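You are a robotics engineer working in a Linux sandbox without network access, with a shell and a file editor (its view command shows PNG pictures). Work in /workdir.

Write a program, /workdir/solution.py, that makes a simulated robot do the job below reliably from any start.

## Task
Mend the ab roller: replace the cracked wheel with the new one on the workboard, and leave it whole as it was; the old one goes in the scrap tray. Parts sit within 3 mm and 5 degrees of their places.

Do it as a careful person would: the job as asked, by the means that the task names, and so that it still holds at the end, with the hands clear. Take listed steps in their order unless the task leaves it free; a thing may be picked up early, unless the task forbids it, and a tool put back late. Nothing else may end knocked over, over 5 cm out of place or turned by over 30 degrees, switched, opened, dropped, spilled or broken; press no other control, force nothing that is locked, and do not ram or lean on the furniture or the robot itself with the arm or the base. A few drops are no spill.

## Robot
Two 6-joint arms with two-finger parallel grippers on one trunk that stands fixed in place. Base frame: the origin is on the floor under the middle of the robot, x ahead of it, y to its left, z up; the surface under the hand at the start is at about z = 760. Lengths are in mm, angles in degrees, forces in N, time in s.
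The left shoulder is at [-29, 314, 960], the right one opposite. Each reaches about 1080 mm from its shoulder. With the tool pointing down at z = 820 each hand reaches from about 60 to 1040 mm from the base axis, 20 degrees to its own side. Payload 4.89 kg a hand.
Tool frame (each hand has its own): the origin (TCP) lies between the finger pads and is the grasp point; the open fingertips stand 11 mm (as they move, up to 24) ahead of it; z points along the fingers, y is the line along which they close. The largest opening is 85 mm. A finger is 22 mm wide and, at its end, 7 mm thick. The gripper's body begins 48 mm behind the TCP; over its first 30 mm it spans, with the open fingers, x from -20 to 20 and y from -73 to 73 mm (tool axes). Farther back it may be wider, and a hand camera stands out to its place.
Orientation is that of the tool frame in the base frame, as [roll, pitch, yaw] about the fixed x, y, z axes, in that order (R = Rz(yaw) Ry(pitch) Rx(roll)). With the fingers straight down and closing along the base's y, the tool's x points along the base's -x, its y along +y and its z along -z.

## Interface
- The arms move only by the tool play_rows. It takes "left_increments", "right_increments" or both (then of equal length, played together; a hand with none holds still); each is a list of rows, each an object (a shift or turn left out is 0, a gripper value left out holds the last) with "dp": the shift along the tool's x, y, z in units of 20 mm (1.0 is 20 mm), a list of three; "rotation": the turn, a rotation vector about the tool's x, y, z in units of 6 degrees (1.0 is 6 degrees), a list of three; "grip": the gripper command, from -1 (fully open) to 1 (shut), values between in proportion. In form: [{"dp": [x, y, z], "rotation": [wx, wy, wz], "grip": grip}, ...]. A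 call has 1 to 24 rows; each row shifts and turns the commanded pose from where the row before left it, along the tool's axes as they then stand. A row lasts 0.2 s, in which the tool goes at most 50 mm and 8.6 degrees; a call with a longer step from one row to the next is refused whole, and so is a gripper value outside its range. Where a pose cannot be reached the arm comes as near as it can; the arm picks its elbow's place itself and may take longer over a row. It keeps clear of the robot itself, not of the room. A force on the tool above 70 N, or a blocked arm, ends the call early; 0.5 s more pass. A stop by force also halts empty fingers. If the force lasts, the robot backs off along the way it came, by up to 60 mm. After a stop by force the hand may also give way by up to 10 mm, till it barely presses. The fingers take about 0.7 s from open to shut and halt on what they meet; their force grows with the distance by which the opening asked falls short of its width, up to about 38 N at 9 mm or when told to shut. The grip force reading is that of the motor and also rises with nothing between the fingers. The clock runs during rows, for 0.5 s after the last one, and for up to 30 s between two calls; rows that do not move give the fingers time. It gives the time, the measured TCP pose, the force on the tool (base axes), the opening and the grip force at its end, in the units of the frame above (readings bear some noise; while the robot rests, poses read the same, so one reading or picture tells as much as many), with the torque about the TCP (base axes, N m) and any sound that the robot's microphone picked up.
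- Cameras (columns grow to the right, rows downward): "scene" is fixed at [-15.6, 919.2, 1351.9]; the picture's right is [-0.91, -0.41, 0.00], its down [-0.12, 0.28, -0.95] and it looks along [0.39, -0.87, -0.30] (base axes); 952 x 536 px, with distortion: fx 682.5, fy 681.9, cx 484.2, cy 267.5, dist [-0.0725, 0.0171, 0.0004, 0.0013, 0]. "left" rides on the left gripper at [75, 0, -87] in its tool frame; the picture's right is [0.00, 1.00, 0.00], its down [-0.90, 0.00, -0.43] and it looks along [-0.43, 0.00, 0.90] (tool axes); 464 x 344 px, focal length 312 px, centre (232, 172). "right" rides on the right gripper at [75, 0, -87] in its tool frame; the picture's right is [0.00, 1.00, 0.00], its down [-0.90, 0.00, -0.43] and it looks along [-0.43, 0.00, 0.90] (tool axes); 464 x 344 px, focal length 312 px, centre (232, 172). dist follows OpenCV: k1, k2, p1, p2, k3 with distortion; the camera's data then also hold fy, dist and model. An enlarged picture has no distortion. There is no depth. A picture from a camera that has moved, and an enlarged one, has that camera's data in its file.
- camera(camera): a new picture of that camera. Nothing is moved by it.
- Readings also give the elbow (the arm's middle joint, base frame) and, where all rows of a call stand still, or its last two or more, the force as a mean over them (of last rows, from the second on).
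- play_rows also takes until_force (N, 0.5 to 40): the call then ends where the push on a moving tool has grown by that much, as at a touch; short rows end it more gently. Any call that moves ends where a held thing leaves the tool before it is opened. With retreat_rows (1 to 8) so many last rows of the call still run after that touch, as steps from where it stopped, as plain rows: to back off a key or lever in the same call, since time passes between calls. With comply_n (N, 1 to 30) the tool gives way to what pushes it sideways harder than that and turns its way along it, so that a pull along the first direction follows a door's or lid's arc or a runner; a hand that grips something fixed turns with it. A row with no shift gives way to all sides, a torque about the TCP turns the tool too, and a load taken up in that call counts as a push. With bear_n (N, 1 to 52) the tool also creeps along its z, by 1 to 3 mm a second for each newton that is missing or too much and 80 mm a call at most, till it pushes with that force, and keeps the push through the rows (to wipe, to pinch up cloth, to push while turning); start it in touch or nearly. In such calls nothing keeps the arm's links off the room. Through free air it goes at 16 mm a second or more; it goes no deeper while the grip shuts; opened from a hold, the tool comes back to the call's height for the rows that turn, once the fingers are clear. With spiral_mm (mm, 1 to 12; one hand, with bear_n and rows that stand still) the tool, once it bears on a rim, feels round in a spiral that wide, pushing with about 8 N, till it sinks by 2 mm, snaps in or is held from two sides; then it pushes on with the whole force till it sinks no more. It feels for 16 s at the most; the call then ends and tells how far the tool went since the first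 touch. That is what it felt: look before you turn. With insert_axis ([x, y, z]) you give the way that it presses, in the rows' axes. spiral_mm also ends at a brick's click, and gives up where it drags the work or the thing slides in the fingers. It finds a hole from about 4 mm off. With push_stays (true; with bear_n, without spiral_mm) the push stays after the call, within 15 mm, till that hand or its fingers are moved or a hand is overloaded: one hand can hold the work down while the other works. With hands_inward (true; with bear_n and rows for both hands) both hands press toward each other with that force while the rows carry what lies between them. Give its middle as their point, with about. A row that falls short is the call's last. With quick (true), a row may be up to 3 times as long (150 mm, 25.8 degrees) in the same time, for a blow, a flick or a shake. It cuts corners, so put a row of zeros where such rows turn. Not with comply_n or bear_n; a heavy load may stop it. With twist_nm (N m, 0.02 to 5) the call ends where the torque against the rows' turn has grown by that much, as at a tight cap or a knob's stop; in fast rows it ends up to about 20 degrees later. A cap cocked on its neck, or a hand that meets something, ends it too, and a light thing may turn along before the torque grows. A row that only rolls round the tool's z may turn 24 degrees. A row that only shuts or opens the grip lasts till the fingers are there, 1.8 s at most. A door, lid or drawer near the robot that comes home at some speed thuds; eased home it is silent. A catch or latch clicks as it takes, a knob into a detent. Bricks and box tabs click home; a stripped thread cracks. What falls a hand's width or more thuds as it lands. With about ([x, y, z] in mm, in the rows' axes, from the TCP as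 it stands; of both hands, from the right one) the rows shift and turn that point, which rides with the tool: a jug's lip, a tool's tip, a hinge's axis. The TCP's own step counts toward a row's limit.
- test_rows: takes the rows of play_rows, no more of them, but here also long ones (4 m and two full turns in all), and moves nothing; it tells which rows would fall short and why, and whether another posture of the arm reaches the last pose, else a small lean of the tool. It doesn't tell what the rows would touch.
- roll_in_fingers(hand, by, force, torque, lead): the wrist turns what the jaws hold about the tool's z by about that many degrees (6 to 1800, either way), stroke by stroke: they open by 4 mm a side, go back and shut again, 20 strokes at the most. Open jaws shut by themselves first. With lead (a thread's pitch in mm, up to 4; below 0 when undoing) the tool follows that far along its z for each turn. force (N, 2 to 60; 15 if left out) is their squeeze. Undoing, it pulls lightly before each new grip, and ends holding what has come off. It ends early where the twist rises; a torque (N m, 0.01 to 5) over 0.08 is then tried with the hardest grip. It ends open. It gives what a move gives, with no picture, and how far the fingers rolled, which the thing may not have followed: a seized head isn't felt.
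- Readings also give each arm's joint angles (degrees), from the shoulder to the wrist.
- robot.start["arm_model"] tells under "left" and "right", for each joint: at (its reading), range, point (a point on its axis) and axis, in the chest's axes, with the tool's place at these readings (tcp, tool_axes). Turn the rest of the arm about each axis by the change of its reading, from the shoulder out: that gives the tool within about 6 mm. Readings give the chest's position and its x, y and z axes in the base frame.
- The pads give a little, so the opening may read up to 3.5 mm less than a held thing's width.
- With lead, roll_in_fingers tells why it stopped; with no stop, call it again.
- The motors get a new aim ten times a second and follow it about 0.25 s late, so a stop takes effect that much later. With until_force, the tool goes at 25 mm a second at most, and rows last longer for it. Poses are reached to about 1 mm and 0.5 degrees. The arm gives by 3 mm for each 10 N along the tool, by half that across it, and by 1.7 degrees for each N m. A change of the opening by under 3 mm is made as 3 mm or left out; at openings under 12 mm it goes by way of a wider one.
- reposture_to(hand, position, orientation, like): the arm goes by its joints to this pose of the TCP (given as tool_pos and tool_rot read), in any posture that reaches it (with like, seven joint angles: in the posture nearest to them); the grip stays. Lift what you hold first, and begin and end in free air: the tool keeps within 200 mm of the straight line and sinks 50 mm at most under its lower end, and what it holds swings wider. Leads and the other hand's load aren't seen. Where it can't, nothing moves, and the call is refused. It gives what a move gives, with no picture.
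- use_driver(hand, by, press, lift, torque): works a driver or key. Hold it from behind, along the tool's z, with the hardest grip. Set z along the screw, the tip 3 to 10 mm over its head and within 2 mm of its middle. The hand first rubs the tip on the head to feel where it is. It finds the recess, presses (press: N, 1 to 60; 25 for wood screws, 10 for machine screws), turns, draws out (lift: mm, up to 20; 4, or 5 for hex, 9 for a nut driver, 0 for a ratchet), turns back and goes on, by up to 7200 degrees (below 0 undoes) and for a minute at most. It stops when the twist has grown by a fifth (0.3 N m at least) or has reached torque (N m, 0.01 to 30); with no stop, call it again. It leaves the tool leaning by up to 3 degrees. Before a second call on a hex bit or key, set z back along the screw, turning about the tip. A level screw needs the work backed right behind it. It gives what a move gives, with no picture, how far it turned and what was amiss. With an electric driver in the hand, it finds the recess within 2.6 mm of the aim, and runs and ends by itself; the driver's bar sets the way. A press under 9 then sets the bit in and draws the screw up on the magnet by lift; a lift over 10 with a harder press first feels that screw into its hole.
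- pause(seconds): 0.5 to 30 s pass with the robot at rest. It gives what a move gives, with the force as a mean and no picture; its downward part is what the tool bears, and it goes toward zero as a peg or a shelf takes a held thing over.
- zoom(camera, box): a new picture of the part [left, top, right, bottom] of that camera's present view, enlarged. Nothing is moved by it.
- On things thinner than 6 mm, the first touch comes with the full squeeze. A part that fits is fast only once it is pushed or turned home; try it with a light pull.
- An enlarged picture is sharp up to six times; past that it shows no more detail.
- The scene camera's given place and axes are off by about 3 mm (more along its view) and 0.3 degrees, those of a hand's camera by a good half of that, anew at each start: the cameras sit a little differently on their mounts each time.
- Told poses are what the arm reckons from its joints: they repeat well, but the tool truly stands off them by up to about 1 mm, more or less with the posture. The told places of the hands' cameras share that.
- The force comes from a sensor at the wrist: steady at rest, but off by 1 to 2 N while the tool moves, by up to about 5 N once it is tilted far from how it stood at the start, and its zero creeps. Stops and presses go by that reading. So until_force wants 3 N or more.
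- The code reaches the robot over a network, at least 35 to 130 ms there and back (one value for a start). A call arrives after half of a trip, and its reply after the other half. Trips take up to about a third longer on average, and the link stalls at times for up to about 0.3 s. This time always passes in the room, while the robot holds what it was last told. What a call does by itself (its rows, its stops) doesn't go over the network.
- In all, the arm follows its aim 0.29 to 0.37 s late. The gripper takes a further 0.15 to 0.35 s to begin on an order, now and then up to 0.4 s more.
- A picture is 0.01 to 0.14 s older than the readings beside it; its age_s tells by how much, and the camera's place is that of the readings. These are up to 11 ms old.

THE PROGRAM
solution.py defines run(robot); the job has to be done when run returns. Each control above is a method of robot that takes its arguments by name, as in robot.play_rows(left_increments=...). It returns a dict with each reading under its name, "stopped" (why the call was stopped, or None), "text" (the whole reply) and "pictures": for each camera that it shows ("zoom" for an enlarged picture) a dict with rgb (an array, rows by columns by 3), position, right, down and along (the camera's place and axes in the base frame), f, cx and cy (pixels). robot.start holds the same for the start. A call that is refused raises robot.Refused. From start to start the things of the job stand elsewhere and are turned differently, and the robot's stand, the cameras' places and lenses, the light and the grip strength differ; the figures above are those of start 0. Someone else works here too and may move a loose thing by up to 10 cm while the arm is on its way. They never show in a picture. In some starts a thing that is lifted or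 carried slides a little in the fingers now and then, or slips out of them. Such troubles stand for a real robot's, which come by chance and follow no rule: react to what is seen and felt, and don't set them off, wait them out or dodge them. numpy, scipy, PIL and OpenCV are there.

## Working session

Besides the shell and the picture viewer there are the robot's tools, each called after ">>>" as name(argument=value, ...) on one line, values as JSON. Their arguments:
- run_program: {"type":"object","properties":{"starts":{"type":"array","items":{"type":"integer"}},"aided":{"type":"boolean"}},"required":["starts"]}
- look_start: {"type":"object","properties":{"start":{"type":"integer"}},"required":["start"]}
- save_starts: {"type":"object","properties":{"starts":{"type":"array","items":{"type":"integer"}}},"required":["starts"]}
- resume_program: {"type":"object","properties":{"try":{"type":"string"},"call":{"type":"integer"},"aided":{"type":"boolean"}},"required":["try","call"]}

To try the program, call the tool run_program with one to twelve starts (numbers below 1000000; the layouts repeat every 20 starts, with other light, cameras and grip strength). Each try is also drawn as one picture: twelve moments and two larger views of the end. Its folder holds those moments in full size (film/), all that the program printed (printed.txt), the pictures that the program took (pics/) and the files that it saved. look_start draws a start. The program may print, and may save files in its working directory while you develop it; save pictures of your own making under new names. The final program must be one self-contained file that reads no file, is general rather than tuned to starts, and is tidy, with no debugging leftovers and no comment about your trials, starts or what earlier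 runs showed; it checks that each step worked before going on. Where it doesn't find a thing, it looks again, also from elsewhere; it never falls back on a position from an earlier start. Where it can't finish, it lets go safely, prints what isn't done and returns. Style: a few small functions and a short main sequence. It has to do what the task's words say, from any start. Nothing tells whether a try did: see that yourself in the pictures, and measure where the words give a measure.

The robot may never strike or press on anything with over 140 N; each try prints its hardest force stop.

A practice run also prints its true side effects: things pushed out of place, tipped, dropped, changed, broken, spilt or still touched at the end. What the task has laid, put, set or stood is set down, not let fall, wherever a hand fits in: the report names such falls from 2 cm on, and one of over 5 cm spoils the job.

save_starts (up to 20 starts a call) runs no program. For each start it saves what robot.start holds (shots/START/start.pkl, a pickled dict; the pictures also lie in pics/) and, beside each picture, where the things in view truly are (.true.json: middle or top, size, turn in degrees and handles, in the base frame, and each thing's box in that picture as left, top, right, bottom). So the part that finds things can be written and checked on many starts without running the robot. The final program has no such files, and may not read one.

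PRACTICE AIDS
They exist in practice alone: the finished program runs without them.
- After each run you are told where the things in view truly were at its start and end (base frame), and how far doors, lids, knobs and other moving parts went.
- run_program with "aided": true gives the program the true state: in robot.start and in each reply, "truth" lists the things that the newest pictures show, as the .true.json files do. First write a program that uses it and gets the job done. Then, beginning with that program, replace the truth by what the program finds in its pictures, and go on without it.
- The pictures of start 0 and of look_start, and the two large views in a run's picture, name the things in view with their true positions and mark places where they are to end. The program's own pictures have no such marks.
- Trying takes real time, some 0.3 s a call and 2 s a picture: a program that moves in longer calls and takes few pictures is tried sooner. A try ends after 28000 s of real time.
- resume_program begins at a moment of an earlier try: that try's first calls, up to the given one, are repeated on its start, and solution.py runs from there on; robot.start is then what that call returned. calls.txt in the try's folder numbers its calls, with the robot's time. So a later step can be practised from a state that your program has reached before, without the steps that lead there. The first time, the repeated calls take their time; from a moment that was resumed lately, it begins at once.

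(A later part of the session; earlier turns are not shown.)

```bash
cd /workdir && sed -n 1,380p main.py
```

```text
"""Mend the ab roller: swap its cracked wheel for the new one and scrap the old one.

The right hand does the work and sees with its own camera, by fitting edge models of the
parts to its pictures. The left hand holds the roller down while the top grip is pulled
off. Lengths are in mm, angles in degrees, forces in N; poses are 4x4 in the base frame.
"""
from contextlib import suppress
from dataclasses import dataclass, replace

import cv2
import numpy as np
from numpy.linalg import inv, norm
from scipy.spatial.transform import Rotation

TABLE = 760
OVERVIEW = TABLE + 450                      # height from which a hand looks round, clear of everything
LEFT_REST = (380, 420, OVERVIEW)
SURVEY = [(x, y) for x in (560, 760, 360) for y in (-330, -80, 170, -580)]      # viewpoints over the table
NEARBY = [(0, 0), (0, -130), (0, 130), (-130, 0), (130, 0), (0, -300), (0, 300)]    # and round a place
HAND_CORNERS = [(0, 0, 0), (0, 60, -60), (0, -60, -60), (0, 0, -130), (75, 0, -87)]
TIP_OVER_WHEEL, GRIP_OVER_WHEEL = 60, 69    # above the middle of the roller's upper wheel
TIP_OVER_BOARD, BOARD_EDGE = 215, 90        # the latter: how far the board reaches from the axle towards the robot
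TRAY_WIDTH, TRAY_RIM, TRAY_FLOOR = 180, 34, 4
HEAVY = 3.1                                 # more than any one part weighs, less than a part and the axle
ATTEMPTS = 7
RANDOM = np.random.default_rng(0)


class Setback(Exception):
    """A step did not work."""


# ---- Poses ----

def frame(place=(0, 0, 0), turn=(0, 0, 0)):
    """Pose(s) from a place and a rotation vector."""
    place, turn = np.broadcast_arrays(np.asarray(place, float), np.asarray(turn, float))
    pose = np.tile(np.eye(4), place.shape[:-1] + (1, 1))
    pose[..., :3, :3] = Rotation.from_rotvec(turn.copy(), degrees=True).as_matrix()
    pose[..., :3, 3] = place
    return pose


def place_of(pose):
    return pose[..., :3, 3]


def turn_of(pose):
    return Rotation.from_matrix(pose[:3, :3]).as_rotvec(degrees=True)


def yaw_of(pose):
    return np.degrees(np.arctan2(pose[1, 0], pose[0, 0]))


def is_level(pose, within=10):
    return pose[..., 2, 2] > np.cos(np.radians(within))


def raised(pose, by):
    return frame((0, 0, by)) @ pose


def at_height(pose, z):
    return raised(pose, z - pose[2, 3])


def spun(pose, by):
    return pose @ frame(turn=np.multiply.outer(by, (0, 0, 1)))


def upright(place, yaw):
    return frame(place, (0, 0, yaw))


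def levelled(pose):
    """The pose without a tilt so small that it is only noise."""
    return upright(place_of(pose), yaw_of(pose)) if is_level(pose, 3) else pose


def apart(a, b):
    """The level distance between two poses."""
    return norm((place_of(a) - place_of(b))[..., :2], axis=-1)


DOWN = frame(turn=(0, 180, 0))


# ---- Parts: edges are rows of a point and a direction, about the part's middle ----

def ring(radius, z, count):
    angle = (np.arange(count) + 0.5) * 2 * np.pi / count
    c, s = np.cos(angle), np.sin(angle)
    return np.c_[radius * c, radius * s, np.full(count, z), -s, c, np.zeros(count)]


def arc(radius, z, count, x_limit):
    edges = ring(radius, z, count)
    return edges[edges[:, 0] < x_limit]


def lines(xs, ys, z=0):
    return np.array([(x, y, z, 1, 0, 0) for x in xs for y in ys], float)


def turned(edges, turn):
    return (edges.reshape(-1, 3) @ frame(turn=turn)[:3, :3].T).reshape(-1, 6)


def spokes(start, end, width, z):
    spoke = lines(np.linspace(start, end, 6), (-width / 2, width / 2), z)
    return np.vstack([turned(spoke, (0, 0, angle)) for angle in range(0, 360, 60)])


def leanings(tilt, count):
    return tilt * ring(1, 0, count)[:, :3]


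@dataclass
class Shape:
    edges: np.ndarray
    least_match: float
    freedom: tuple                  # the shifts and turns that a fit may vary
    face: np.ndarray = None         # where its colour shows
    postures: tuple = ((0, 0, 0),)  # the turns in which it is searched for
    spins: tuple = (0,)             # the turns about its axis that are then told apart
    heights: tuple = None           # how high over the board it may be when it is off the axle
    heading: float = -90            # the yaw at which the hand works on it
    half_height: float = 0
    hold: np.ndarray = None         # the pose of the tool that grasps it
    thickness: float = 0            # between the fingers
    opening: float = 85


WHEEL = Shape(edges=np.vstack([ring(73.8, 10.5, 30), ring(66, 13, 60), ring(61, 13, 60), ring(60.8, -12.5, 60),
                               ring(18.8, 15, 36), ring(10.4, 15, 24), spokes(22, 56, 5.6, 11)]),
              least_match=0.65, freedom=(1, 1, 1, 1, 1, 1), face=ring(63.5, 13, 40), spins=range(-30, 30),
              heights=(0, 90), half_height=15, hold=frame((42, 0, 14)) @ DOWN, thickness=6, opening=22)
LEANING_WHEEL = replace(WHEEL, postures=[(0, 0, 0), *leanings(25, 6), *leanings(50, 10)])
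GRIP = Shape(edges=np.vstack([ring(25.2, -50, 48), ring(16.5, 51, 24), ring(15, 53, 24)]),
             least_match=0.55, freedom=(1, 1, 1, 0, 0, 0), face=ring(8, 53, 12), heights=(38, 62),
             heading=90, half_height=53, hold=frame((0, 0, 18)) @ DOWN, thickness=34, opening=70)
HELD_GRIP = replace(GRIP, least_match=0.6,      # only the edges that the fingers and the grip itself leave in view
                    edges=np.vstack([arc(25.2, -50, 48, 17), arc(17.8, -47, 24, 0),
                                     arc(16.5, 51, 24, -7), arc(15, 53, 24, -7)]))
TOPPLE = (0, 95, 0)                             # the turn by which the grip lies on its side, flange towards -x
GRIP_ENDS = np.vstack([arc(25.2, -53, 48, 17), arc(25.2, -47, 48, 17), arc(16.5, 51, 24, 5), arc(15, 53, 24, 5)])
LYING_GRIP = Shape(edges=np.vstack([lines(np.linspace(-42, 48, 16), (-17, 17)), turned(GRIP_ENDS, TOPPLE)]),
                   least_match=1.0, freedom=(1, 1, 0, 0, 0, 1), face=lines(range(-40, 44, 6), (-7, 7)),
                   half_height=21, hold=frame((15, 0, 6), (0, 45, 0)) @ DOWN, opening=56)
ROUND_LYING_GRIP = np.vstack([lines(range(-36, 56, 11), (-28, -22, 22, 28)), lines((-68, 64), range(-15, 16, 6))])
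AXLE_TIP = Shape(edges=np.vstack([ring(8.2, 0.4, 36), ring(10, -2.4, 36)]),
                 least_match=0.9, freedom=(1, 1, 0, 0, 0, 0))


@dataclass(eq=False)
class Part:
    name: str
    shape: Shape = None
    colour: str = None
    parking: tuple = None       # how far ahead of and beside the axle it waits to go back on
    pose: np.ndarray = None     # where it was last seen or held
    seat: np.ndarray = None     # where it belongs on the axle


def above(part):
    """The tool's pose from which it goes straight in to grasp the part."""
    return part.pose @ frame((0, 0, 35 + part.shape.half_height)) @ part.shape.hold


# ---- Seeing ----

class View:
    """One picture, as a field of edge directions that a shape's edges can be matched with."""

    def __init__(self, picture):
        self.picture, self.rgb, self.eye = picture, picture['rgb'], np.array(picture['position'], float)
        lens = [[picture['f'], 0, picture['cx'] - 0.5], [0, picture['f'], picture['cy'] - 0.5], [0, 0, 1]]
        self.lens = np.array(lens) @ np.array([picture['right'], picture['down'], picture['along']])
        image = cv2.GaussianBlur(np.sqrt(self.rgb.astype(np.float32)), (0, 0), 0.7)
        slope = cv2.Sobel(image, -1, 1, 0) + 1j * cv2.Sobel(image, -1, 0, 1)
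        field = (slope ** 2).sum(2) / (cv2.GaussianBlur((abs(slope) ** 2).sum(2), (0, 0), 2) + 0.5)
        field = np.dstack([field.real, field.imag]).astype(np.float32)
        self.fields = {blur: cv2.GaussianBlur(field, (0, 0), blur) for blur in (4, 2, 1, 0.5)}

    def project(self, edges, poses):
        """Pixels and picture directions of the edges, for each pose."""
        turn = self.lens @ poses[:, :3, :3]
        point = turn @ edges[:, :3].T + ((place_of(poses) - self.eye) @ self.lens.T)[:, :, None]
        along = turn @ edges[:, 3:].T
        u, v = (point[:, :2] / point[:, 2:]).astype(np.float32).swapaxes(0, 1)
        return u, v, along[:, 0] - u * along[:, 2], along[:, 1] - v * along[:, 2]

    def match(self, edges, poses, blur):
        """How well the picture's edges run along the given ones, for each pose."""
        scores = []
        for first in range(0, len(poses), 500):
            u, v, du, dv = self.project(edges, poses[first:first + 500])
            seen = cv2.remap(self.fields[blur], u, v, cv2.INTER_LINEAR)
            agree = seen[..., 0] * (dv * dv - du * du) - 2 * seen[..., 1] * du * dv
            scores.append((agree / (du * du + dv * dv + 1e-9)).mean(1))
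        sights = self.eye - place_of(poses)
        facing = (sights * poses[:, :3, 2]).sum(1) > 0.45 * norm(sights, axis=1)
        return np.concatenate(scores) * facing      # seen edge-on, a ring would match any straight line

    def colour(self, shape, pose):
        u, v, _, _ = self.project(shape.face, pose[None])
        red, _, blue = cv2.remap(self.rgb, u, v, cv2.INTER_NEAREST)[0].T + 1.0
        ratio = np.percentile(blue / red, 70)
        return 'blue' if ratio > 1.6 else 'red' if ratio < 0.55 else 'grey'

    def on_plane(self, pixels, z):
        """The places at a height that the pixels show."""
        rays = np.c_[pixels, np.ones(len(pixels))] @ inv(self.lens).T
        return self.eye + rays * (z - self.eye[2]) / rays[:, 2:]

    def places(self, z):
        """A fine net of the places in view at a height."""
        return self.on_plane(np.mgrid[:self.rgb.shape[1]:4, :self.rgb.shape[0]:4].reshape(2, -1).T, z)

    def red_square(self, width, z):
        """The middle of a red outline that is a square of that width at that height, or None."""
        red, green, _ = np.moveaxis(cv2.GaussianBlur(self.rgb, (0, 0), 0.7) + 4.0, 2, 0)
        for outline in cv2.findContours(np.uint8(green < 0.62 * red), cv2.RETR_EXTERNAL, cv2.CHAIN_APPROX_NONE)[0]:
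            hull = cv2.convexHull(np.float32(self.on_plane(outline[:, 0], z)[:, :2]))
            middle, sides, _ = cv2.minAreaRect(hull)
            if width - 10 < min(sides) and max(sides) < width + 20 and cv2.contourArea(hull) > 0.88 * np.prod(sides):
                return frame((*middle, z))
        return None

    def refine(self, shape, guesses, spread, blurs=(2, 1, 0.5)):
        """The best pose near any of the guesses (cross-entropy method), or None if it fits badly."""
        fits = []
        for guess in guesses:
            mean, scatter = np.zeros(6), np.diag(spread) * shape.freedom
            for blur in np.repeat(blurs, 5):
                tries = mean + RANDOM.standard_normal((300, len(scatter))) @ scatter
                scores = self.match(shape.edges, guess @ frame(tries[:, :3], tries[:, 3:]), blur)
                best = tries[np.argsort(scores)[-30:]]
                mean, scatter = best.mean(0), (best - mean) / np.sqrt(len(best))
            fits.append(guess @ frame(mean[:3], mean[3:]))
        scores = self.match(shape.edges, np.array(fits), 0.5)
        return fits[scores.argmax()] if scores.max() >= shape.least_match else None

    def best_spin(self, shape, pose, blur):
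        poses = spun(pose, shape.spins)
        return poses[self.match(shape.edges, poses, blur).argmax()]

    def search(self, shape, colour, low, high, allowed, last=None):
        """The best pose of such a part between two heights, among those that are allowed, or None."""
        places = np.vstack([self.places(z) for z in np.arange(low, high, 10)])
        poses, found = upright(places[allowed(frame(places))], shape.heading), []
        if not len(poses):
            return None
        postures = frame(turn=shape.postures)
        scores = np.array([self.match(shape.edges[::3], poses @ posture, 2) for posture in postures])
        poses, scores = poses @ postures[scores.argmax(0)], scores.max(0)
        sights = place_of(poses) - self.eye
        directions = sights / norm(sights, axis=1)[:, None]
        for _ in range(6):
            peak = scores.argmax()
            scores[norm(directions - directions[peak], axis=1) < 0.06] = -np.inf
            guesses = frame(np.outer((-0.08, 0, 0.08), sights[peak])) @ self.best_spin(shape, poses[peak], 2)
            found.append(self.refine(shape, guesses, (3, 3, 5, 4, 4, 2)))
        found = [(pose, 0) for pose in found if pose is not None and low - 10 < pose[2, 3] < high + 10]
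        if last is not None:        # most likely it is still where it was
            found.append((self.refine(shape, [last], (3, 3, 3, 1, 1, 1)), 0.3))
        rated = [(self.match(shape.edges, pose[None], 0.5)[0] + bonus, pose) for pose, bonus in found
                 if pose is not None and allowed(pose) and self.colour(shape, pose) == colour]
        if not rated:
            return None
        _, best = max(rated, key=lambda entry: entry[0])
        return self.refine(shape, [self.best_spin(shape, best, 1)], (1, 1, 2, 1, 1, 1), (1, 0.5))


class PlainView(View):
    """The picture above the fingers, for the lying grip: only being plain tells it from the dark, speckled table."""

    def __init__(self, picture):
        rgb = picture['rgb'][:int(0.625 * len(picture['rgb']))]
        smooth = cv2.morphologyEx(rgb, cv2.MORPH_OPEN, cv2.getStructuringElement(cv2.MORPH_ELLIPSE, (7, 7)))
        super().__init__({**picture, 'rgb': smooth})
        grey, ground = (cv2.GaussianBlur(np.sqrt(np.float32(image)).mean(2), (0, 0), 0.7) for image in (rgb, smooth))
        self.plain = cv2.erode(np.float32((grey < ground + 0.5) & (grey < 1.15 * grey.mean())), np.ones((5, 5)))

    def match(self, edges, poses, blur):
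        inside, outside = (cv2.remap(self.plain, *self.project(points, poses)[:2], cv2.INTER_LINEAR).mean(1)
                           for points in (LYING_GRIP.face, ROUND_LYING_GRIP))
        return super().match(edges, poses, blur) + 3 * inside - outside - 2

    def guess(self, z, allowed):
        """The allowed pose at that height in which the grip is most likely to lie."""
        poses, yaws = frame(self.places(z)), range(0, 180, 15)
        poses = poses[allowed(poses)]
        if not len(poses):
            raise Setback('there is nowhere to look')
        scores = np.array([self.match(LYING_GRIP.edges[::3], spun(poses, yaw), 2) for yaw in yaws])
        yaw, place = np.unravel_index(scores.argmax(), scores.shape)
        return spun(poses[place], yaws[yaw])

    def confirm(self, guess, heights):
        """The lying grip's pose near the guess, with its flange at either end."""
        guesses = [at_height(guess, z) @ upright((x, 0, 0), end) for z in heights for x in (-6, 6) for end in (0, 180)]
        pose = self.refine(LYING_GRIP, guesses, (4, 4, 0, 0, 0, 4))
        if pose is None or apart(pose, guess) > 20:
            raise Setback('it does not lie there')
        return pose


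# ---- Moving ----

class Hand:
    def __init__(self, robot, side):
        self.robot, self.side, self.reading = robot, side, robot.start
        self.part = self.grasp = None       # what it carries, and that part's pose in the tool frame
        self.tare = 0                       # the weight that it reads when empty

    def read(self, name):
        return self.reading[f'{self.side}_{name}']

    @property
    def pose(self):
        turn = Rotation.from_euler('xyz', self.read('tool_rot'), degrees=True)
        return frame(self.read('tool_pos'), turn.as_rotvec(degrees=True))

    def play(self, rows, **options):
        """Play the rows, keep track of the carried part, and tell whether the rows were stopped."""
        for first in range(0, len(rows), 24):
            try:
                self.reading = self.robot.play_rows(**{f'{self.side}_increments': rows[first:first + 24]}, **options)
            except self.robot.Refused as refusal:
                raise Setback(f'a move was refused ({refusal})') from refusal
            if self.part:
                self.part.pose = self.pose @ self.grasp
                if not self.holds(self.part):
                    self.part = None
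                    raise Setback('it slipped out of the fingers')
            if self.reading['stopped']:
                return True
        return False

    def rows_to(self, goal, step):
        """A straight way to the goal, on which the wrist never turns through its back."""
        start, end = (np.r_[place_of(pose), turn_of(pose @ DOWN)] for pose in (self.pose, goal))
        shift, turn = norm((end - start).reshape(2, 3), axis=1)
        if shift < 0.8 and turn < 0.8:
            return []
        count = int(max(shift / step, turn / 8)) + 1
        way = np.linspace(start, end, count + 1)
        poses = frame(way[:, :3], way[:, 3:]) @ DOWN
        return [{'dp': (place_of(row) / 20).tolist(), 'rotation': (turn_of(row) / 6).tolist()}
                for row in inv(poses[:-1]) @ poses[1:]]

    def move(self, goal, step=40):
        if self.play(self.rows_to(goal, step)) or norm(place_of(self.pose) - place_of(goal)) > 15:
            raise Setback(self.reading['stopped'] or f'the {self.side} hand fell short')

    def touch(self, goal, force):
        """Go gently towards the goal and tell whether something was met."""
        return self.play(self.rows_to(goal, 5), until_force=force)

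    def descend(self, goal):
        """Go gently to a goal that should be in free air."""
        if self.touch(goal, 8):
            raise Setback('something is in the way')

    def travel(self, goal, height):
        """Go up to the height, across, and down to the goal."""
        if self.pose[2, 3] < height - 5:
            self.move(at_height(self.pose, height))
        self.move(at_height(goal, max(height, goal[2, 3])))
        if goal[2, 3] < height - 2:
            self.descend(goal)

    def open(self, width):
        self.part = None
        self.play([{'grip': 1 - 2 * width / 85}])

    def weigh(self):
        self.play([{}] * 3)
```

```bash
cd /workdir && sed -n 380,760p main.py
```

```text
        self.play([{}] * 3)
        return -self.read('ft_force')[2]

    def overladen(self):
        """Does more hang on the hand than the one part?"""
        return self.weigh() - self.tare > HEAVY

    def look(self):
        return View(self.robot.camera(camera=self.side)['pictures'][self.side])

    def holds(self, part):
        return 0.7 < self.read('gripper_width') / part.shape.thickness < 1.4

    def check_grasp(self, part):
        """See how the part sits in the fingers now: it may have slid, drooped or gone."""
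        shape = HELD_GRIP if part.shape is GRIP else part.shape
        guesses = [raised(part.pose, -slide) for slide in range(0, shape.half_height + 1, 5)]
        pose = self.look().refine(shape, guesses, (3, 1.5, 3, 0.3, 3, 1), (4, 2, 1, 0.5))
        if pose is None or not self.holds(part):
            raise Setback('it is not properly in the fingers')
        part.pose, self.part, self.grasp = pose, part, inv(self.pose) @ pose


# ---- The job ----

class Mender:
    def __init__(self, robot):
        self.right, self.left = Hand(robot, 'right'), Hand(robot, 'left')
        self.grip, self.good = Part('grip', GRIP, 'grey', (105, 155)), Part('good wheel', WHEEL, 'blue', (0, 290))
        self.cracked, self.new = Part('cracked wheel', WHEEL, 'grey'), Part('new wheel', WHEEL, 'blue')
        self.tray = Part('scrap tray')
        self.tip = None             # the top of the axle

    @property
    def board(self):
        return self.tip[2, 3] - TIP_OVER_BOARD

    @property
    def clear(self):
        """The height at which the empty hand travels."""
        return self.tip[2, 3] + 115

    def views_round(self, pose, heading):
        return [upright((pose[0, 3] + x, pose[1, 3] + y, self.clear), heading) @ frame((-25, 0, 0)) @ DOWN
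                for x, y in NEARBY]

    def search_from(self, viewpoints, part, spot):
        """Look from one viewpoint after another till spot(view) gives the part's pose."""
        for viewpoint in viewpoints:
            with suppress(Setback):     # a view from as near as the arm gets will do
                self.right.travel(viewpoint, viewpoint[2, 3])
            pose = spot(self.right.look())
            if pose is not None:
                part.pose = levelled(pose)
                return
        raise Setback(f'the {part.name} is not to be seen')

    def survey(self):
        """Find the roller, the new wheel and the tray before anything is touched."""
        self.left.travel(frame(LEFT_REST) @ DOWN, OVERVIEW)
        viewpoints = [upright((x, y, OVERVIEW), GRIP.heading) @ DOWN for x, y in SURVEY]
        for wheel, low, high in ((self.good, TABLE + 110, TABLE + 240), (self.new, TABLE + 15, TABLE + 85)):
            self.search_from(viewpoints, wheel, lambda view: view.search(WHEEL, wheel.colour, low, high, is_level))
            viewpoints.sort(key=lambda viewpoint: apart(viewpoint, self.right.pose))
        self.tip = raised(self.good.pose, TIP_OVER_WHEEL)
        self.find(self.good, GRIP.heading)
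        self.choose_spoke(self.good)
        self.tip = raised(self.good.pose, TIP_OVER_WHEEL)
        self.good.seat = self.good.pose
        self.new.seat = self.cracked.pose = raised(self.good.pose, -2 * WHEEL.half_height)
        self.grip.seat = self.grip.pose = upright(place_of(raised(self.good.pose, GRIP_OVER_WHEEL)), GRIP.heading)
        further_along_the_board = frame(2 * place_of(self.new.pose) - place_of(self.tip))
        self.find_tray(further_along_the_board)

    def find_tray(self, near):
        self.search_from(self.views_round(near, WHEEL.heading), self.tray,
                         lambda view: view.red_square(TRAY_WIDTH, self.board + TRAY_RIM))

    def find(self, part, heading=None):
        """Find the part again, at or round the place where it was last."""
        last, (low, high) = part.pose, np.add(self.board, part.shape.heights)
        shape = LEANING_WHEEL if part.shape is WHEEL else part.shape

        def allowed(poses):
            places = place_of(poses)
            distinct = [norm(places - place_of(wheel.pose), axis=-1) > 20 for wheel in self.other_wheels(part)]
            supported = (places[..., 2] < high) | self.on_axle(poses)
            return np.all([apart(poses, last) < 450, supported, *distinct], axis=0)

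        self.search_from(self.views_round(last, heading or shape.heading), part,
                         lambda view: view.search(shape, part.colour, low, low + 200, allowed, last))

    def other_wheels(self, part):
        wheels = (self.good, self.cracked, self.new) if part.shape is WHEEL else ()
        return [wheel for wheel in wheels if wheel is not part and wheel.pose is not None]

    def room(self, tool):
        """How far the hand keeps from the axle at that pose."""
        return apart(tool @ frame(HAND_CORNERS), self.tip).min()

    def choose_spoke(self, wheel, rank=0):
        """Turn the wheel's frame to a spoke that is easy for the wrist and keeps the hand from the axle."""
        def effort(pose):
            room = min(self.room(pose @ WHEEL.hold), 130)
            return abs(yaw_of(pose) - WHEEL.heading) / 5 - (0 if self.on_axle(pose) else room)

        wheel.pose = sorted(spun(wheel.pose, range(0, 360, 60)), key=effort)[rank]

    def look_closely(self, part):
        """Measure the part from just above it, following it if it has shifted a little."""
        for _ in range(3):
            expected = part.pose
            self.right.descend(above(part))
            pose = self.right.look().refine(part.shape, [expected], (3, 3, 3, 1, 1, 1))
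            if pose is None:
                break
            part.pose = levelled(pose)
            if apart(pose, expected) < 3:
                return
        raise Setback('it is not where it was')

    def on_axle(self, pose):
        return (apart(pose, self.tip) < 12) & (pose[..., 2, 3] > self.tip[2, 3] - 110)

    def aside(self, part):
        """A place to set the part down, on the roller's side that is away from the tray."""
        (ahead, beside), side = part.parking, np.sign(self.tip[1, 3] - self.tray.pose[1, 3])
        offset = (ahead, side * beside, part.shape.half_height + 5 - TIP_OVER_BOARD)
        return upright(place_of(self.tip) + offset, part.shape.heading)

    def in_tray(self, part):
        for _ in range(2):      # the second look is from straight above the tray
            self.find_tray(self.tray.pose)
        height = self.board + TRAY_FLOOR + part.shape.half_height + 5
        return upright(place_of(at_height(self.tray.pose, height)), part.shape.heading)

    def on_seat(self, part):
        """The part's seat, centred under the axle's tip as seen from where the hand will thread it."""
        for gap in (8, 30, 55):
            entry = upright(place_of(raised(self.tip, part.shape.half_height + gap)), yaw_of(part.seat))
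            self.right.travel(entry @ part.shape.hold, self.clear)
            guesses = self.tip @ frame([(0, 0, 0), (4, 4, 0), (4, -4, 0), (-4, 4, 0), (-4, -4, 0)])
            tip = self.right.look().refine(AXLE_TIP, guesses, (2, 2, 0, 0, 0, 0))
            if tip is not None:
                self.tip = tip
                break
        return upright((*place_of(self.tip)[:2], part.seat[2, 3]), yaw_of(part.seat))

    def crosswise(self, lying, rank=0):
        """A hold from above on the lying grip that keeps the hand from the axle."""
        holds = [upright((x, 0, 0), yaw) @ DOWN for x in (-22, 22) for yaw in (0, 180)]
        return sorted(holds, key=lambda hold: -self.room(lying @ hold))[rank % len(holds)]

    def find_toppled(self):
        """The grip's pose if it lies on its side, as a second look from nearer confirms; else None."""
        hand, middle, heights = self.right, self.aside(self.grip), np.add((TABLE, self.board), LYING_GRIP.half_height)

        def allowed(poses):
            return (apart(poses, middle) < 280) & (poses[:, 0, 3] > self.tip[0, 3] - BOARD_EDGE)

        for viewpoint in self.views_round(middle, GRIP.heading):
            with suppress(Setback):
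                hand.travel(viewpoint, self.clear)
                view = PlainView(hand.look().picture)
                pose = view.confirm(view.guess(heights.mean(), allowed), heights)
                over = upright(place_of(pose), yaw_of(pose @ self.crosswise(pose) @ DOWN)) @ DOWN
                hand.travel(at_height(over, self.board + 190), self.clear)
                return PlainView(hand.look().picture).confirm(pose, heights)
        return None

    def shift_lying(self, start, end, height):
        """Grasp the lying grip just off the surface that the fingertips feel, and set it down at the end pose."""
        hand = self.right
        hand.open(LYING_GRIP.opening)
        hand.travel(raised(start, 60), height)
        if not hand.touch(at_height(start, TABLE), 6) or hand.pose[2, 3] > self.board + 30:
            raise Setback('the fingers cannot get down to it')
        hand.move(raised(hand.pose, 9))
        hand.open(0)
        try:
            if not hand.holds(self.grip):
                raise Setback('the fingers missed it')
            hand.travel(raised(end, 30), height)
        finally:
            hand.touch(at_height(hand.pose, TABLE), 5)
            hand.open(LYING_GRIP.opening)

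    def stand_up(self, lying, rank):
        """Lay the toppled grip in the open, take it slantwise there and turn it onto its flange."""
        laid, stood, hold = self.aside(self.good), self.aside(self.grip), self.crosswise(lying, rank)
        self.shift_lying(lying @ hold, laid @ hold, self.clear)
        self.shift_lying(laid @ LYING_GRIP.hold, stood @ inv(frame(turn=TOPPLE)) @ LYING_GRIP.hold, self.board + 140)
        self.grip.pose = stood

    def take(self, part, attempt):
        """Find the part and grasp it; tell where it stood."""
        hand = self.right
        hand.open(part.shape.opening)
        if attempt % 2 and part is self.grip and (lying := self.find_toppled()) is not None:
            self.stand_up(lying, attempt // 2)
        if attempt and part is self.grip and self.on_axle(part.pose):
            self.find(self.good, GRIP.heading)      # the spoke that the left hand presses may have turned
        self.find(part)
        if part.shape is WHEEL:
            self.choose_spoke(part, attempt // 2)
        hand.travel(above(part), self.clear)
        hand.tare = hand.weigh()
        self.look_closely(part)
        origin, goal = part.pose, part.pose @ part.shape.hold
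        if hand.touch(goal, 8) and hand.pose[2, 3] > goal[2, 3] + 8:
            raise Setback('the fingers cannot get down to it')
        hand.open(0)
        if part is self.grip and self.on_axle(origin):
            self.pull_off()
        hand.check_grasp(part)
        return origin

    def pull_off(self):
        """Pull the grasped grip off the axle while the left fingertips press on a spoke."""
        right, left = self.right, self.left
        spoke = spun(self.good.pose, 60 * round((150 - yaw_of(self.good.pose)) / 60))
        press = spoke @ frame((48, 0, 12), (0, 0, 180)) @ frame(turn=(0, -40, 0)) @ DOWN @ frame((-11, 0, -24))
        standoff = spoke @ frame((60, 0, 80)) @ inv(spoke) @ press
        try:
            left.open(0)
            left.move(standoff)
            left.move(raised(press, 15), 20)
            if not left.touch(raised(press, -12), 8):
                raise Setback('the left hand missed the spoke')
            right.play(right.rows_to(raised(right.pose, 30), 2.5))
            if right.weigh() - right.tare > 10 or not right.holds(self.grip):
                right.open(GRIP.opening)
                raise Setback('it does not come off')
            self.grip.pose = raised(self.grip.pose, 30)
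        finally:
            left.move(standoff)
            left.move(frame(LEFT_REST) @ DOWN)

    def lift(self, part, height):
        """Lift the held part; off the axle in stages, as one that binds would draw the axle from its cup."""
        hand, threaded, distance = self.right, self.on_axle(part.pose), apart(part.pose, self.tip)
        overhang = 160 if any(self.on_axle(wheel.pose) for wheel in self.other_wheels(part)) else 110
        if not threaded and distance < overhang:        # draw it out from under the roller first
            outward = (place_of(part.pose) - place_of(self.tip))[:2] * (overhang / distance - 1)
            hand.move(frame((*outward, 20)) @ hand.pose, 5)
        start, rise = hand.pose, height - part.pose[2, 3]
        for stage in np.linspace(0, rise, 2 + int(abs(rise) / 27) * threaded)[1:]:
            hand.move(raised(start, stage), 15)
            if threaded and hand.overladen():
                hand.touch(start, 15)
                hand.open(part.shape.opening)
                raise Setback('it binds on the axle')

    def put(self, part, target):
        """Carry the held part over the axle's height to the target, set it down and see that it is there."""
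        hand, half = self.right, part.shape.half_height
        threading = self.on_axle(target)
        carry = self.tip[2, 3] + half + 40
        entry = self.tip[2, 3] + half + 8 if threading else target[2, 3] + 40
        self.lift(part, carry)
        hand.check_grasp(part)
        if hand.play(hand.rows_to(at_height(target, carry) @ inv(hand.grasp), 20)):
            raise Setback('something is in the way')
        for _ in range(2):
            hand.check_grasp(part)
            hand.descend(at_height(target, entry) @ inv(hand.grasp))
        self.lower(part, target, threading)
        if threading and part is self.grip:
            self.press_home()
        hand.open(part.shape.opening)
        hand.move(raised(hand.pose, 35 + half), 20)
        if threading:
            part.pose = target
        self.look_closely(part)
        down = is_level(part.pose, 6) and part.pose[2, 3] < target[2, 3] + 3
        twisted = threading and abs(yaw_of(inv(target) @ part.pose)) > 2.5
        if apart(part.pose, target) > 10 or not down or twisted:
            raise Setback('it does not sit as it should')

    def lower(self, part, target, threading):
        """Lower the part till it rests; if it catches on the axle, feel for the way in."""
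        hand = self.right
        for _ in range(3):
            touched = hand.touch(raised(hand.pose, target[2, 3] - 30 - part.pose[2, 3]), 5)
            hand.check_grasp(part)
            if touched and part.pose[2, 3] < target[2, 3] + 4:
                return
            if threading:
                hand.play([{}] * 2, bear_n=8, spiral_mm=4, insert_axis=(-hand.pose[2, :3]).tolist())
        raise Setback('it does not go down')

    def press_home(self):
        """Press the grip on; it is fast when a small lift takes the roller's weight along."""
        hand = self.right
        for _ in range(3):
            hand.play([{}] * 12, bear_n=50)
            pressed = hand.pose
            for _ in range(12):     # the arm has to relax before the tool rises
                hand.play(hand.rows_to(raised(hand.pose, 4), 2))
                if hand.pose[2, 3] >= pressed[2, 3] + 2:
                    break
            fast = hand.overladen()
            hand.touch(raised(pressed, -15), 8)
            if fast:
                return
        hand.open(GRIP.opening)
        raise Setback('it does not snap on')

    def let_go(self, part, origin):
        """After a setback: put back or set down what is still held, open the fingers and rise."""
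        hand = self.right
        with suppress(Setback):
            if hand.part:
                self.put(part, origin)
        with suppress(Setback):
            if hand.part:
                hand.touch(at_height(hand.pose, TABLE), 5)
        hand.open(part.shape.opening)
        hand.play(hand.rows_to(at_height(hand.pose, self.clear), 20))

    def transfer(self, part, destination):
        """Take the part to where destination(part) says, starting over after a setback."""
        for attempt in range(ATTEMPTS):
            origin = part.pose
            try:
                target = destination(part)
                origin = self.take(part, attempt)
                self.put(part, target)
                return
            except Setback as trouble:
                print(f'Setback with the {part.name}: {trouble}')
                self.let_go(part, origin)
        raise Setback(f'gave up on the {part.name}')


def run(robot):
    job = Mender(robot)
    steps = [('take the grip off', job.grip, job.aside),
             ('take the good wheel off', job.good, job.aside),
             ('scrap the cracked wheel', job.cracked, job.in_tray),
             ('fit the new wheel', job.new, job.on_seat),
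             ('refit the good wheel', job.good, job.on_seat),
             ('refit the grip', job.grip, job.on_seat)]
    try:
        job.survey()
        while steps:
            job.transfer(*steps[0][1:])
            steps.pop(0)
        job.right.play(job.right.rows_to(at_height(job.right.pose, OVERVIEW), 40))
        print('The ab roller is mended.')
    except Setback as trouble:
        print(f'Stopped: {trouble}. Not done: {", ".join(step[0] for step in steps)}.')
```

```bash
cd /workdir && cat dev_tail.py && echo ------- && cat dev_top.py && echo ------- && cat t25.py && echo ------ && cat t26.py && echo ----- && cat t29.py && echo ---- && cat lying.py && cat picof.py && ls runs | tail -20
```

```text
# ================= development wrapper =================
import builtins, time
_run = run
LOG = open('log.txt', 'w')
def log(*a):
    builtins.print(*a, file=LOG); LOG.flush()
np.set_printoptions(precision=1, suppress=True, linewidth=200)
def tilt_of(pose): return np.degrees(np.arccos(min(pose[2, 2], 1)))
def P(pose): return 'None' if pose is None else '%s y%.1f t%.1f' % (place_of(pose), yaw_of(pose), tilt_of(pose))
TRUTH = []; NPIC = [0]; CALLS = [0]
class Spy:
    def __init__(s, r): s.r, s.start, s.Refused = r, r.start, r.Refused
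    def play_rows(s, **k):
        r = s.r.play_rows(**k); CALLS[0] += 1
        side = 'left' if 'left_increments' in k else 'right'; rows = k[side + '_increments']
        o = {a: b for a, b in k.items() if 'incr' not in a}
        log('  #%d %s n%d %s %s -> t%.0f %s %s F%s w%s %s' % (CALLS[0], side[0], len(rows), rows[0].get('grip', ''), o or '', r['t'], r[side + '_tool_pos'], r[side + '_tool_rot'], r[side + '_ft_force'], r[side + '_gripper_width'], (r['stopped'] or '')[:110]))
        if 'spiral_mm' in k: builtins.print('   spiral', r[side + '_tool_pos'][2], (r['stopped'] or '')[:100])
        if 'heard' in r['text']: log('     ', [l for l in r['text'].split('\n') if 'heard' in l])
        return r
    def camera(s, **k):
        r = s.r.camera(**k); CALLS[0] += 1; NPIC[0] += 1
        TRUTH[:] = r.get('truth', []); log('  #%d picture' % CALLS[0])
        return r
def near_truth(shape, pose):
    names = {id(WHEEL): 'wheel', id(LEANING_WHEEL): 'wheel', id(GRIP): 'grip', id(HELD_GRIP): 'grip', id(AXLE_TIP): 'axle'}
    c = [t for t in TRUTH if names.get(id(shape), 'grip') in t['name']]
    if not c or pose is None: return ''
    t = min(c, key=lambda t: norm(np.array(t.get('centre', t.get('top'))) - place_of(pose)))
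    return 'err %s truth y%s t%s' % (place_of(pose) - t.get('centre', t.get('top')), t.get('yaw'), t.get('tilt'))
_refine, _search, DEPTH = View.refine, View.search, [0]
def refine(s, shape, *a, **k):
    p = _refine(s, shape, *a, **k)
    if not DEPTH[0]: log('    refine', P(p), '' if p is None else 's%.2f' % s.match(shape.edges, p[None], .5)[0], near_truth(shape, p))
    return p
def search(s, shape, colour, *a, **k):
    DEPTH[0] += 1; t = time.time(); p = _search(s, shape, colour, *a, **k); DEPTH[0] -= 1
    log('    search', colour, P(p), '' if p is None else 's%.2f' % s.match(shape.edges, p[None], .5)[0], near_truth(shape, p), '%.1fs' % (time.time() - t))
    return p
View.refine, View.search = refine, search
_rs = View.red_square
def rs(s, *a):
    p = _rs(s, *a); c = [t for t in TRUTH if 'scrap' in t['name']]
    log('    tray', P(p), (place_of(p) - c[0].get('centre', c[0].get('top'))) if c and p is not None else ''); return p
View.red_square = rs
def wrap(name):
    f = getattr(Mender, name)
    def g(s, *a, **k):
        log(name, *[x.name for x in a if isinstance(x, Part)]); return f(s, *a, **k)
    setattr(Mender, name, g)
for n in ('take', 'put', 'let_go', 'pull_off', 'press_home', 'on_seat', 'lower'): wrap(n)
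_over = Hand.overladen
def over(s):
    r = _over(s); log('    load %.1f' % (-s.read('ft_force')[2] - s.tare)); return r
Hand.overladen = over
def print(*a):
    log('PRINT', *a); builtins.print(' '.join(map(str, a))[:170], '#%d' % CALLS[0])
def run(robot):
    _run(Spy(robot))
-------

import builtins
_confirm = PlainView.confirm
def confirm(s, guess, heights):
    LYING_GRIP.least_match = -9; DEPTH[0] += 1
    guesses = [at_height(guess, z) @ upright((x, 0, 0), end) for z in heights for x in (-6, 6) for end in (0, 180)]
    p = s.refine(LYING_GRIP, guesses, (4, 4, 0, 0, 0, 4)); LYING_GRIP.least_match = LEAST; DEPTH[0] -= 1
    sc = s.match(LYING_GRIP.edges, p[None], .5)[0]
    log('    confirm', 'NEAR' if s.eye[2] < 1100 else 'far', P(p), 's%.2f d%.0f' % (sc, apart(p, guess)), near_truth(GRIP, p))
    if sc < LEAST or apart(p, guess) > 20: raise Setback('no')
    return p
LEAST = LYING_GRIP.least_match
PlainView.confirm = confirm
for n in ('find_toppled', 'stand_up', 'shift_lying'): wrap(n)
_put = Mender.put
DROP = []
def put(s, part, target):
    if not DROP: return _put(s, part, target)
    g = DROP.pop(); hand = s.right
    s.lift(part, s.tip[2, 3] + 93)
    f = g.choice([1, 1, g.uniform(0.3, 1)]); xy = place_of(s.tip) + f * (place_of(s.aside(part)) - place_of(s.tip))
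    z = s.tip[2, 3] + 93 if f < 1 else s.board + g.uniform(90, 250)
    goal = upright((xy[0], xy[1], z), 90); hand.travel(goal @ GRIP.hold, hand.pose[2, 3])
    a = g.uniform(0, 2 * np.pi); tilt = g.uniform(15, 35)
    hand.move(frame(place_of(goal), (tilt * np.cos(a), tilt * np.sin(a), 0)) @ frame(turn=(0, 0, 90)) @ GRIP.hold)
    hand.open(70); hand.play([{}] * 8); hand.move(at_height(goal @ GRIP.hold, s.clear))
    t = [x for x in hand.robot.r.camera(camera='right').get('truth', []) + hand.robot.r.camera(camera='scene').get('truth', []) if x['name'] == 'roller grip']; CALLS[0] += 2
    print('DROP', [((np.array(x['centre']) - place_of(s.tip) + (0, 0, 215)).round(), x['tilt']) for x in t[:1]])
    raise Setback('injected')
Mender.put = put
def run(robot):
    robot = Spy(robot); job = Mender(robot)
    g = np.random.default_rng(int(robot.start['pictures']['scene']['rgb'].astype(np.int64).sum()))
    try:
        job.survey(); job.right.open(70)
        if CHECKS: print('on axle', P(job.find_toppled()))
        job.transfer(job.grip, job.aside)
        if CHECKS: print('upright', P(job.find_toppled()))
        for i in range(ROUNDS):
            DROP.append(g); job.transfer(job.grip, job.aside); print('ok')
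    except Setback as e: print('ended', e)
-------
import sys,time
from lying import *
import main
half=int(sys.argv[1]); main.LYING_GRIP.least_match=-9; out=[]
def go(pic,tip,g=None):
    v=PlainView(load(pic)); t=time.time(); H=np.array([781,795.]); mid=frame(tip+(105,-155,0))
    try: q=v.confirm(v.guess(788,lambda P:(apart(P,mid)<280)&(P[:,0,3]>tip[0]-90)) if g is None else g,H)
    except Setback: q=None
    return v,q,(-9 if q is None else v.match(LYING_GRIP.edges,q[None],.5)[0]),time.time()-t
for i in [i for i in items() if i['known'] and i['kind']!='near'][half::2]:
    v,q,s,t=go(i['pic'],i['tip'],i['pose']@upright(RANDOM.normal(0,4,3),RANDOM.normal(0,3)) if i['kind']=='mid' else None); u,w,_,_=v.project(LYING_GRIP.edges,i['pose'][None])
    out.append(('pos',i['kind'],i['pic'],((u>0)&(u<463)&(w>0)&(w<215)).mean(),s,None if q is None else inv(i['pose'])@q,t))
import re
neg=[]
for d in sorted(glob.glob('runs/02[12]_*')):
    if d.endswith(('115','105')): continue
    for c,f in pics_of(d[5:]).items():
        p=json.load(open(f[:-4]+'.json'))
        if 1170<p['position'][2]<1215: neg.append((f,d))
AX={}
for s in range(20):
    for f in glob.glob(f'shots/{s}/pics/*.true.json'):
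        for t in json.load(open(f))['things']:
            if t['name']=='roller grip': AX[s]=np.array(t['centre'][:2]+[989.])
for f,d in neg[half::2]:
    v,q,s,t=go(f,AX[int(d[-3:])%20]); out.append(('neg','',f,0,s,q,t))
pickle.dump(out,open('h%d.pkl'%half,'wb'))
------
import pickle
from main import *
R=pickle.load(open('h0.pkl','rb'))+pickle.load(open('h1.pkl','rb'))
pc=lambda a,q=(0,10,50):np.percentile(a,q).round(2)
for kinds in (('far','fallen'),('mid',)):
    A=[r for r in R if r[1] in kinds and r[3]>.95]; H=[r for r in A if r[5] is not None and norm(place_of(r[5])[:2])<25]
    print(kinds,len(A),'hit',len(H),'flips',[(r[2][14:-10],float(round(r[4],2))) for r in H if abs(yaw_of(r[5]))>90],'score',pc([r[4] for r in H]),'err',abs(np.array([place_of(r[5]) for r in H])).max(0).round(0),'t',round(max(r[6] for r in A),1))
    print('  others',sorted(['%.2f v%.1f d%.0f'%(r[4],r[3],norm(place_of(r[5])[:2])) for r in R if r[5] is not None and r[1] in kinds and r[3]<=.95])[::-1][:12])
N=[r for r in R if r[0]=='neg']; print(len(N),pc([r[4] for r in N],(50,90,95,99,100))); print([(float(round(r[4],2)),r[2]) for r in sorted(N,key=lambda r:-r[4])[:8]])
-----
import re
from lying import *
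def parts(v,q):
    i,o=(cv2.remap(v.plain,*v.project(p,q[None])[:2],cv2.INTER_LINEAR).mean() for p in (LYING_GRIP.face,ROUND_LYING_GRIP))
    return View.match(v,LYING_GRIP.edges,q[None],.5)[0],i,o
T=[];F=[]
for d in sorted(glob.glob('runs/025_*')):
    P=pics_of(d[5:])
    for l in open(d+'/log.txt'):
        m=re.match(r'\s+#(\d+) picture',l)
        if m: c=int(m.group(1))
        m=re.search(r'confirm NEAR \[([^\]]*)\] y(\S+) t\S+ s(\S+) d(\d+)(?: err \[([^\]]*)\] truth y\S+ t(\d+))?',l)
        if m:
            q=upright(np.array(m.group(1).split(),float),float(m.group(2))); true=m.group(5) and int(m.group(6))>45 and norm(np.array(m.group(5).split(),float)[:2])<15
            (T if true else F).append(parts(PlainView(load(P[c])),q))
for i in items():
    if i['known'] and i['kind']=='mid':
        v=PlainView(load(i['pic'])); T.append(parts(v,v.confirm(i['pose'],(781,795))))
T,F=np.array(T),np.array(F); np.set_printoptions(precision=2,suppress=True,linewidth=160)
print(T[np.argsort(T[:,0])][:12].T); print(F[np.argsort(-F[:,0])][:12].T)
for w in (1,1.5,2,3):
    s=lambda A:w*A[:,0]+3*A[:,1]-A[:,2]-2
    print(w,np.sort(s(T))[:4],np.sort(s(F))[-4:])
----
import json,glob,os,pickle
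from main import *
from picof import pics_of
from vis0 import load
def items():
    out=[]
    for f in sorted(glob.glob('runs/*/rec.json')):
        run=f.split('/')[1]; pics=pics_of(run); rec=json.load(open(f))
        for r in rec:
            pose=np.array(r['pose']); t=r['truth']
            if not t: continue
            known=norm(place_of(pose)[:2]-t[0]['centre'][:2])<12
            pose[:3,3]=t[0]['centre']
            out.append(dict(pic=pics[r['call']],kind=r['kind'],pose=pose,tilt=t[0]['tilt'],tip=np.array(r['tip']),known=known))
    P=pics_of('022_start115')
    for c in (43,45,51,56,58,69,87,89): out.append(dict(pic=P[c],kind='far',pose=upright((719,-279,795),90),tilt=95,tip=np.array([615,-205,989.]),known=True))
    return out
if __name__=='__main__':
    I=items(); print(len(I),sum(i['known'] for i in I))
import sys,glob,re
def pics_of(run):
    calls=[int(l.split()[0]) for l in open('runs/%s/calls.txt'%run) if 'camera' in l]
    pics=sorted(f for f in glob.glob('runs/%s/pics/*.png'%run) if '/000_' not in f)
    return dict(zip(calls,pics))
if __name__=='__main__':
    d=pics_of(sys.argv[1]); print(' '.join(d[int(c)] for c in sys.argv[2:]))
022_start111
022_start112
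022_start113
022_start114
022_start115
022_start116
022_start117
022_start118
022_start119
023_start55
023_start57
024_start56
024_start58
024_start60
024_start63
024_start64
025_start61
025_start62
025_start65
025_start70
```

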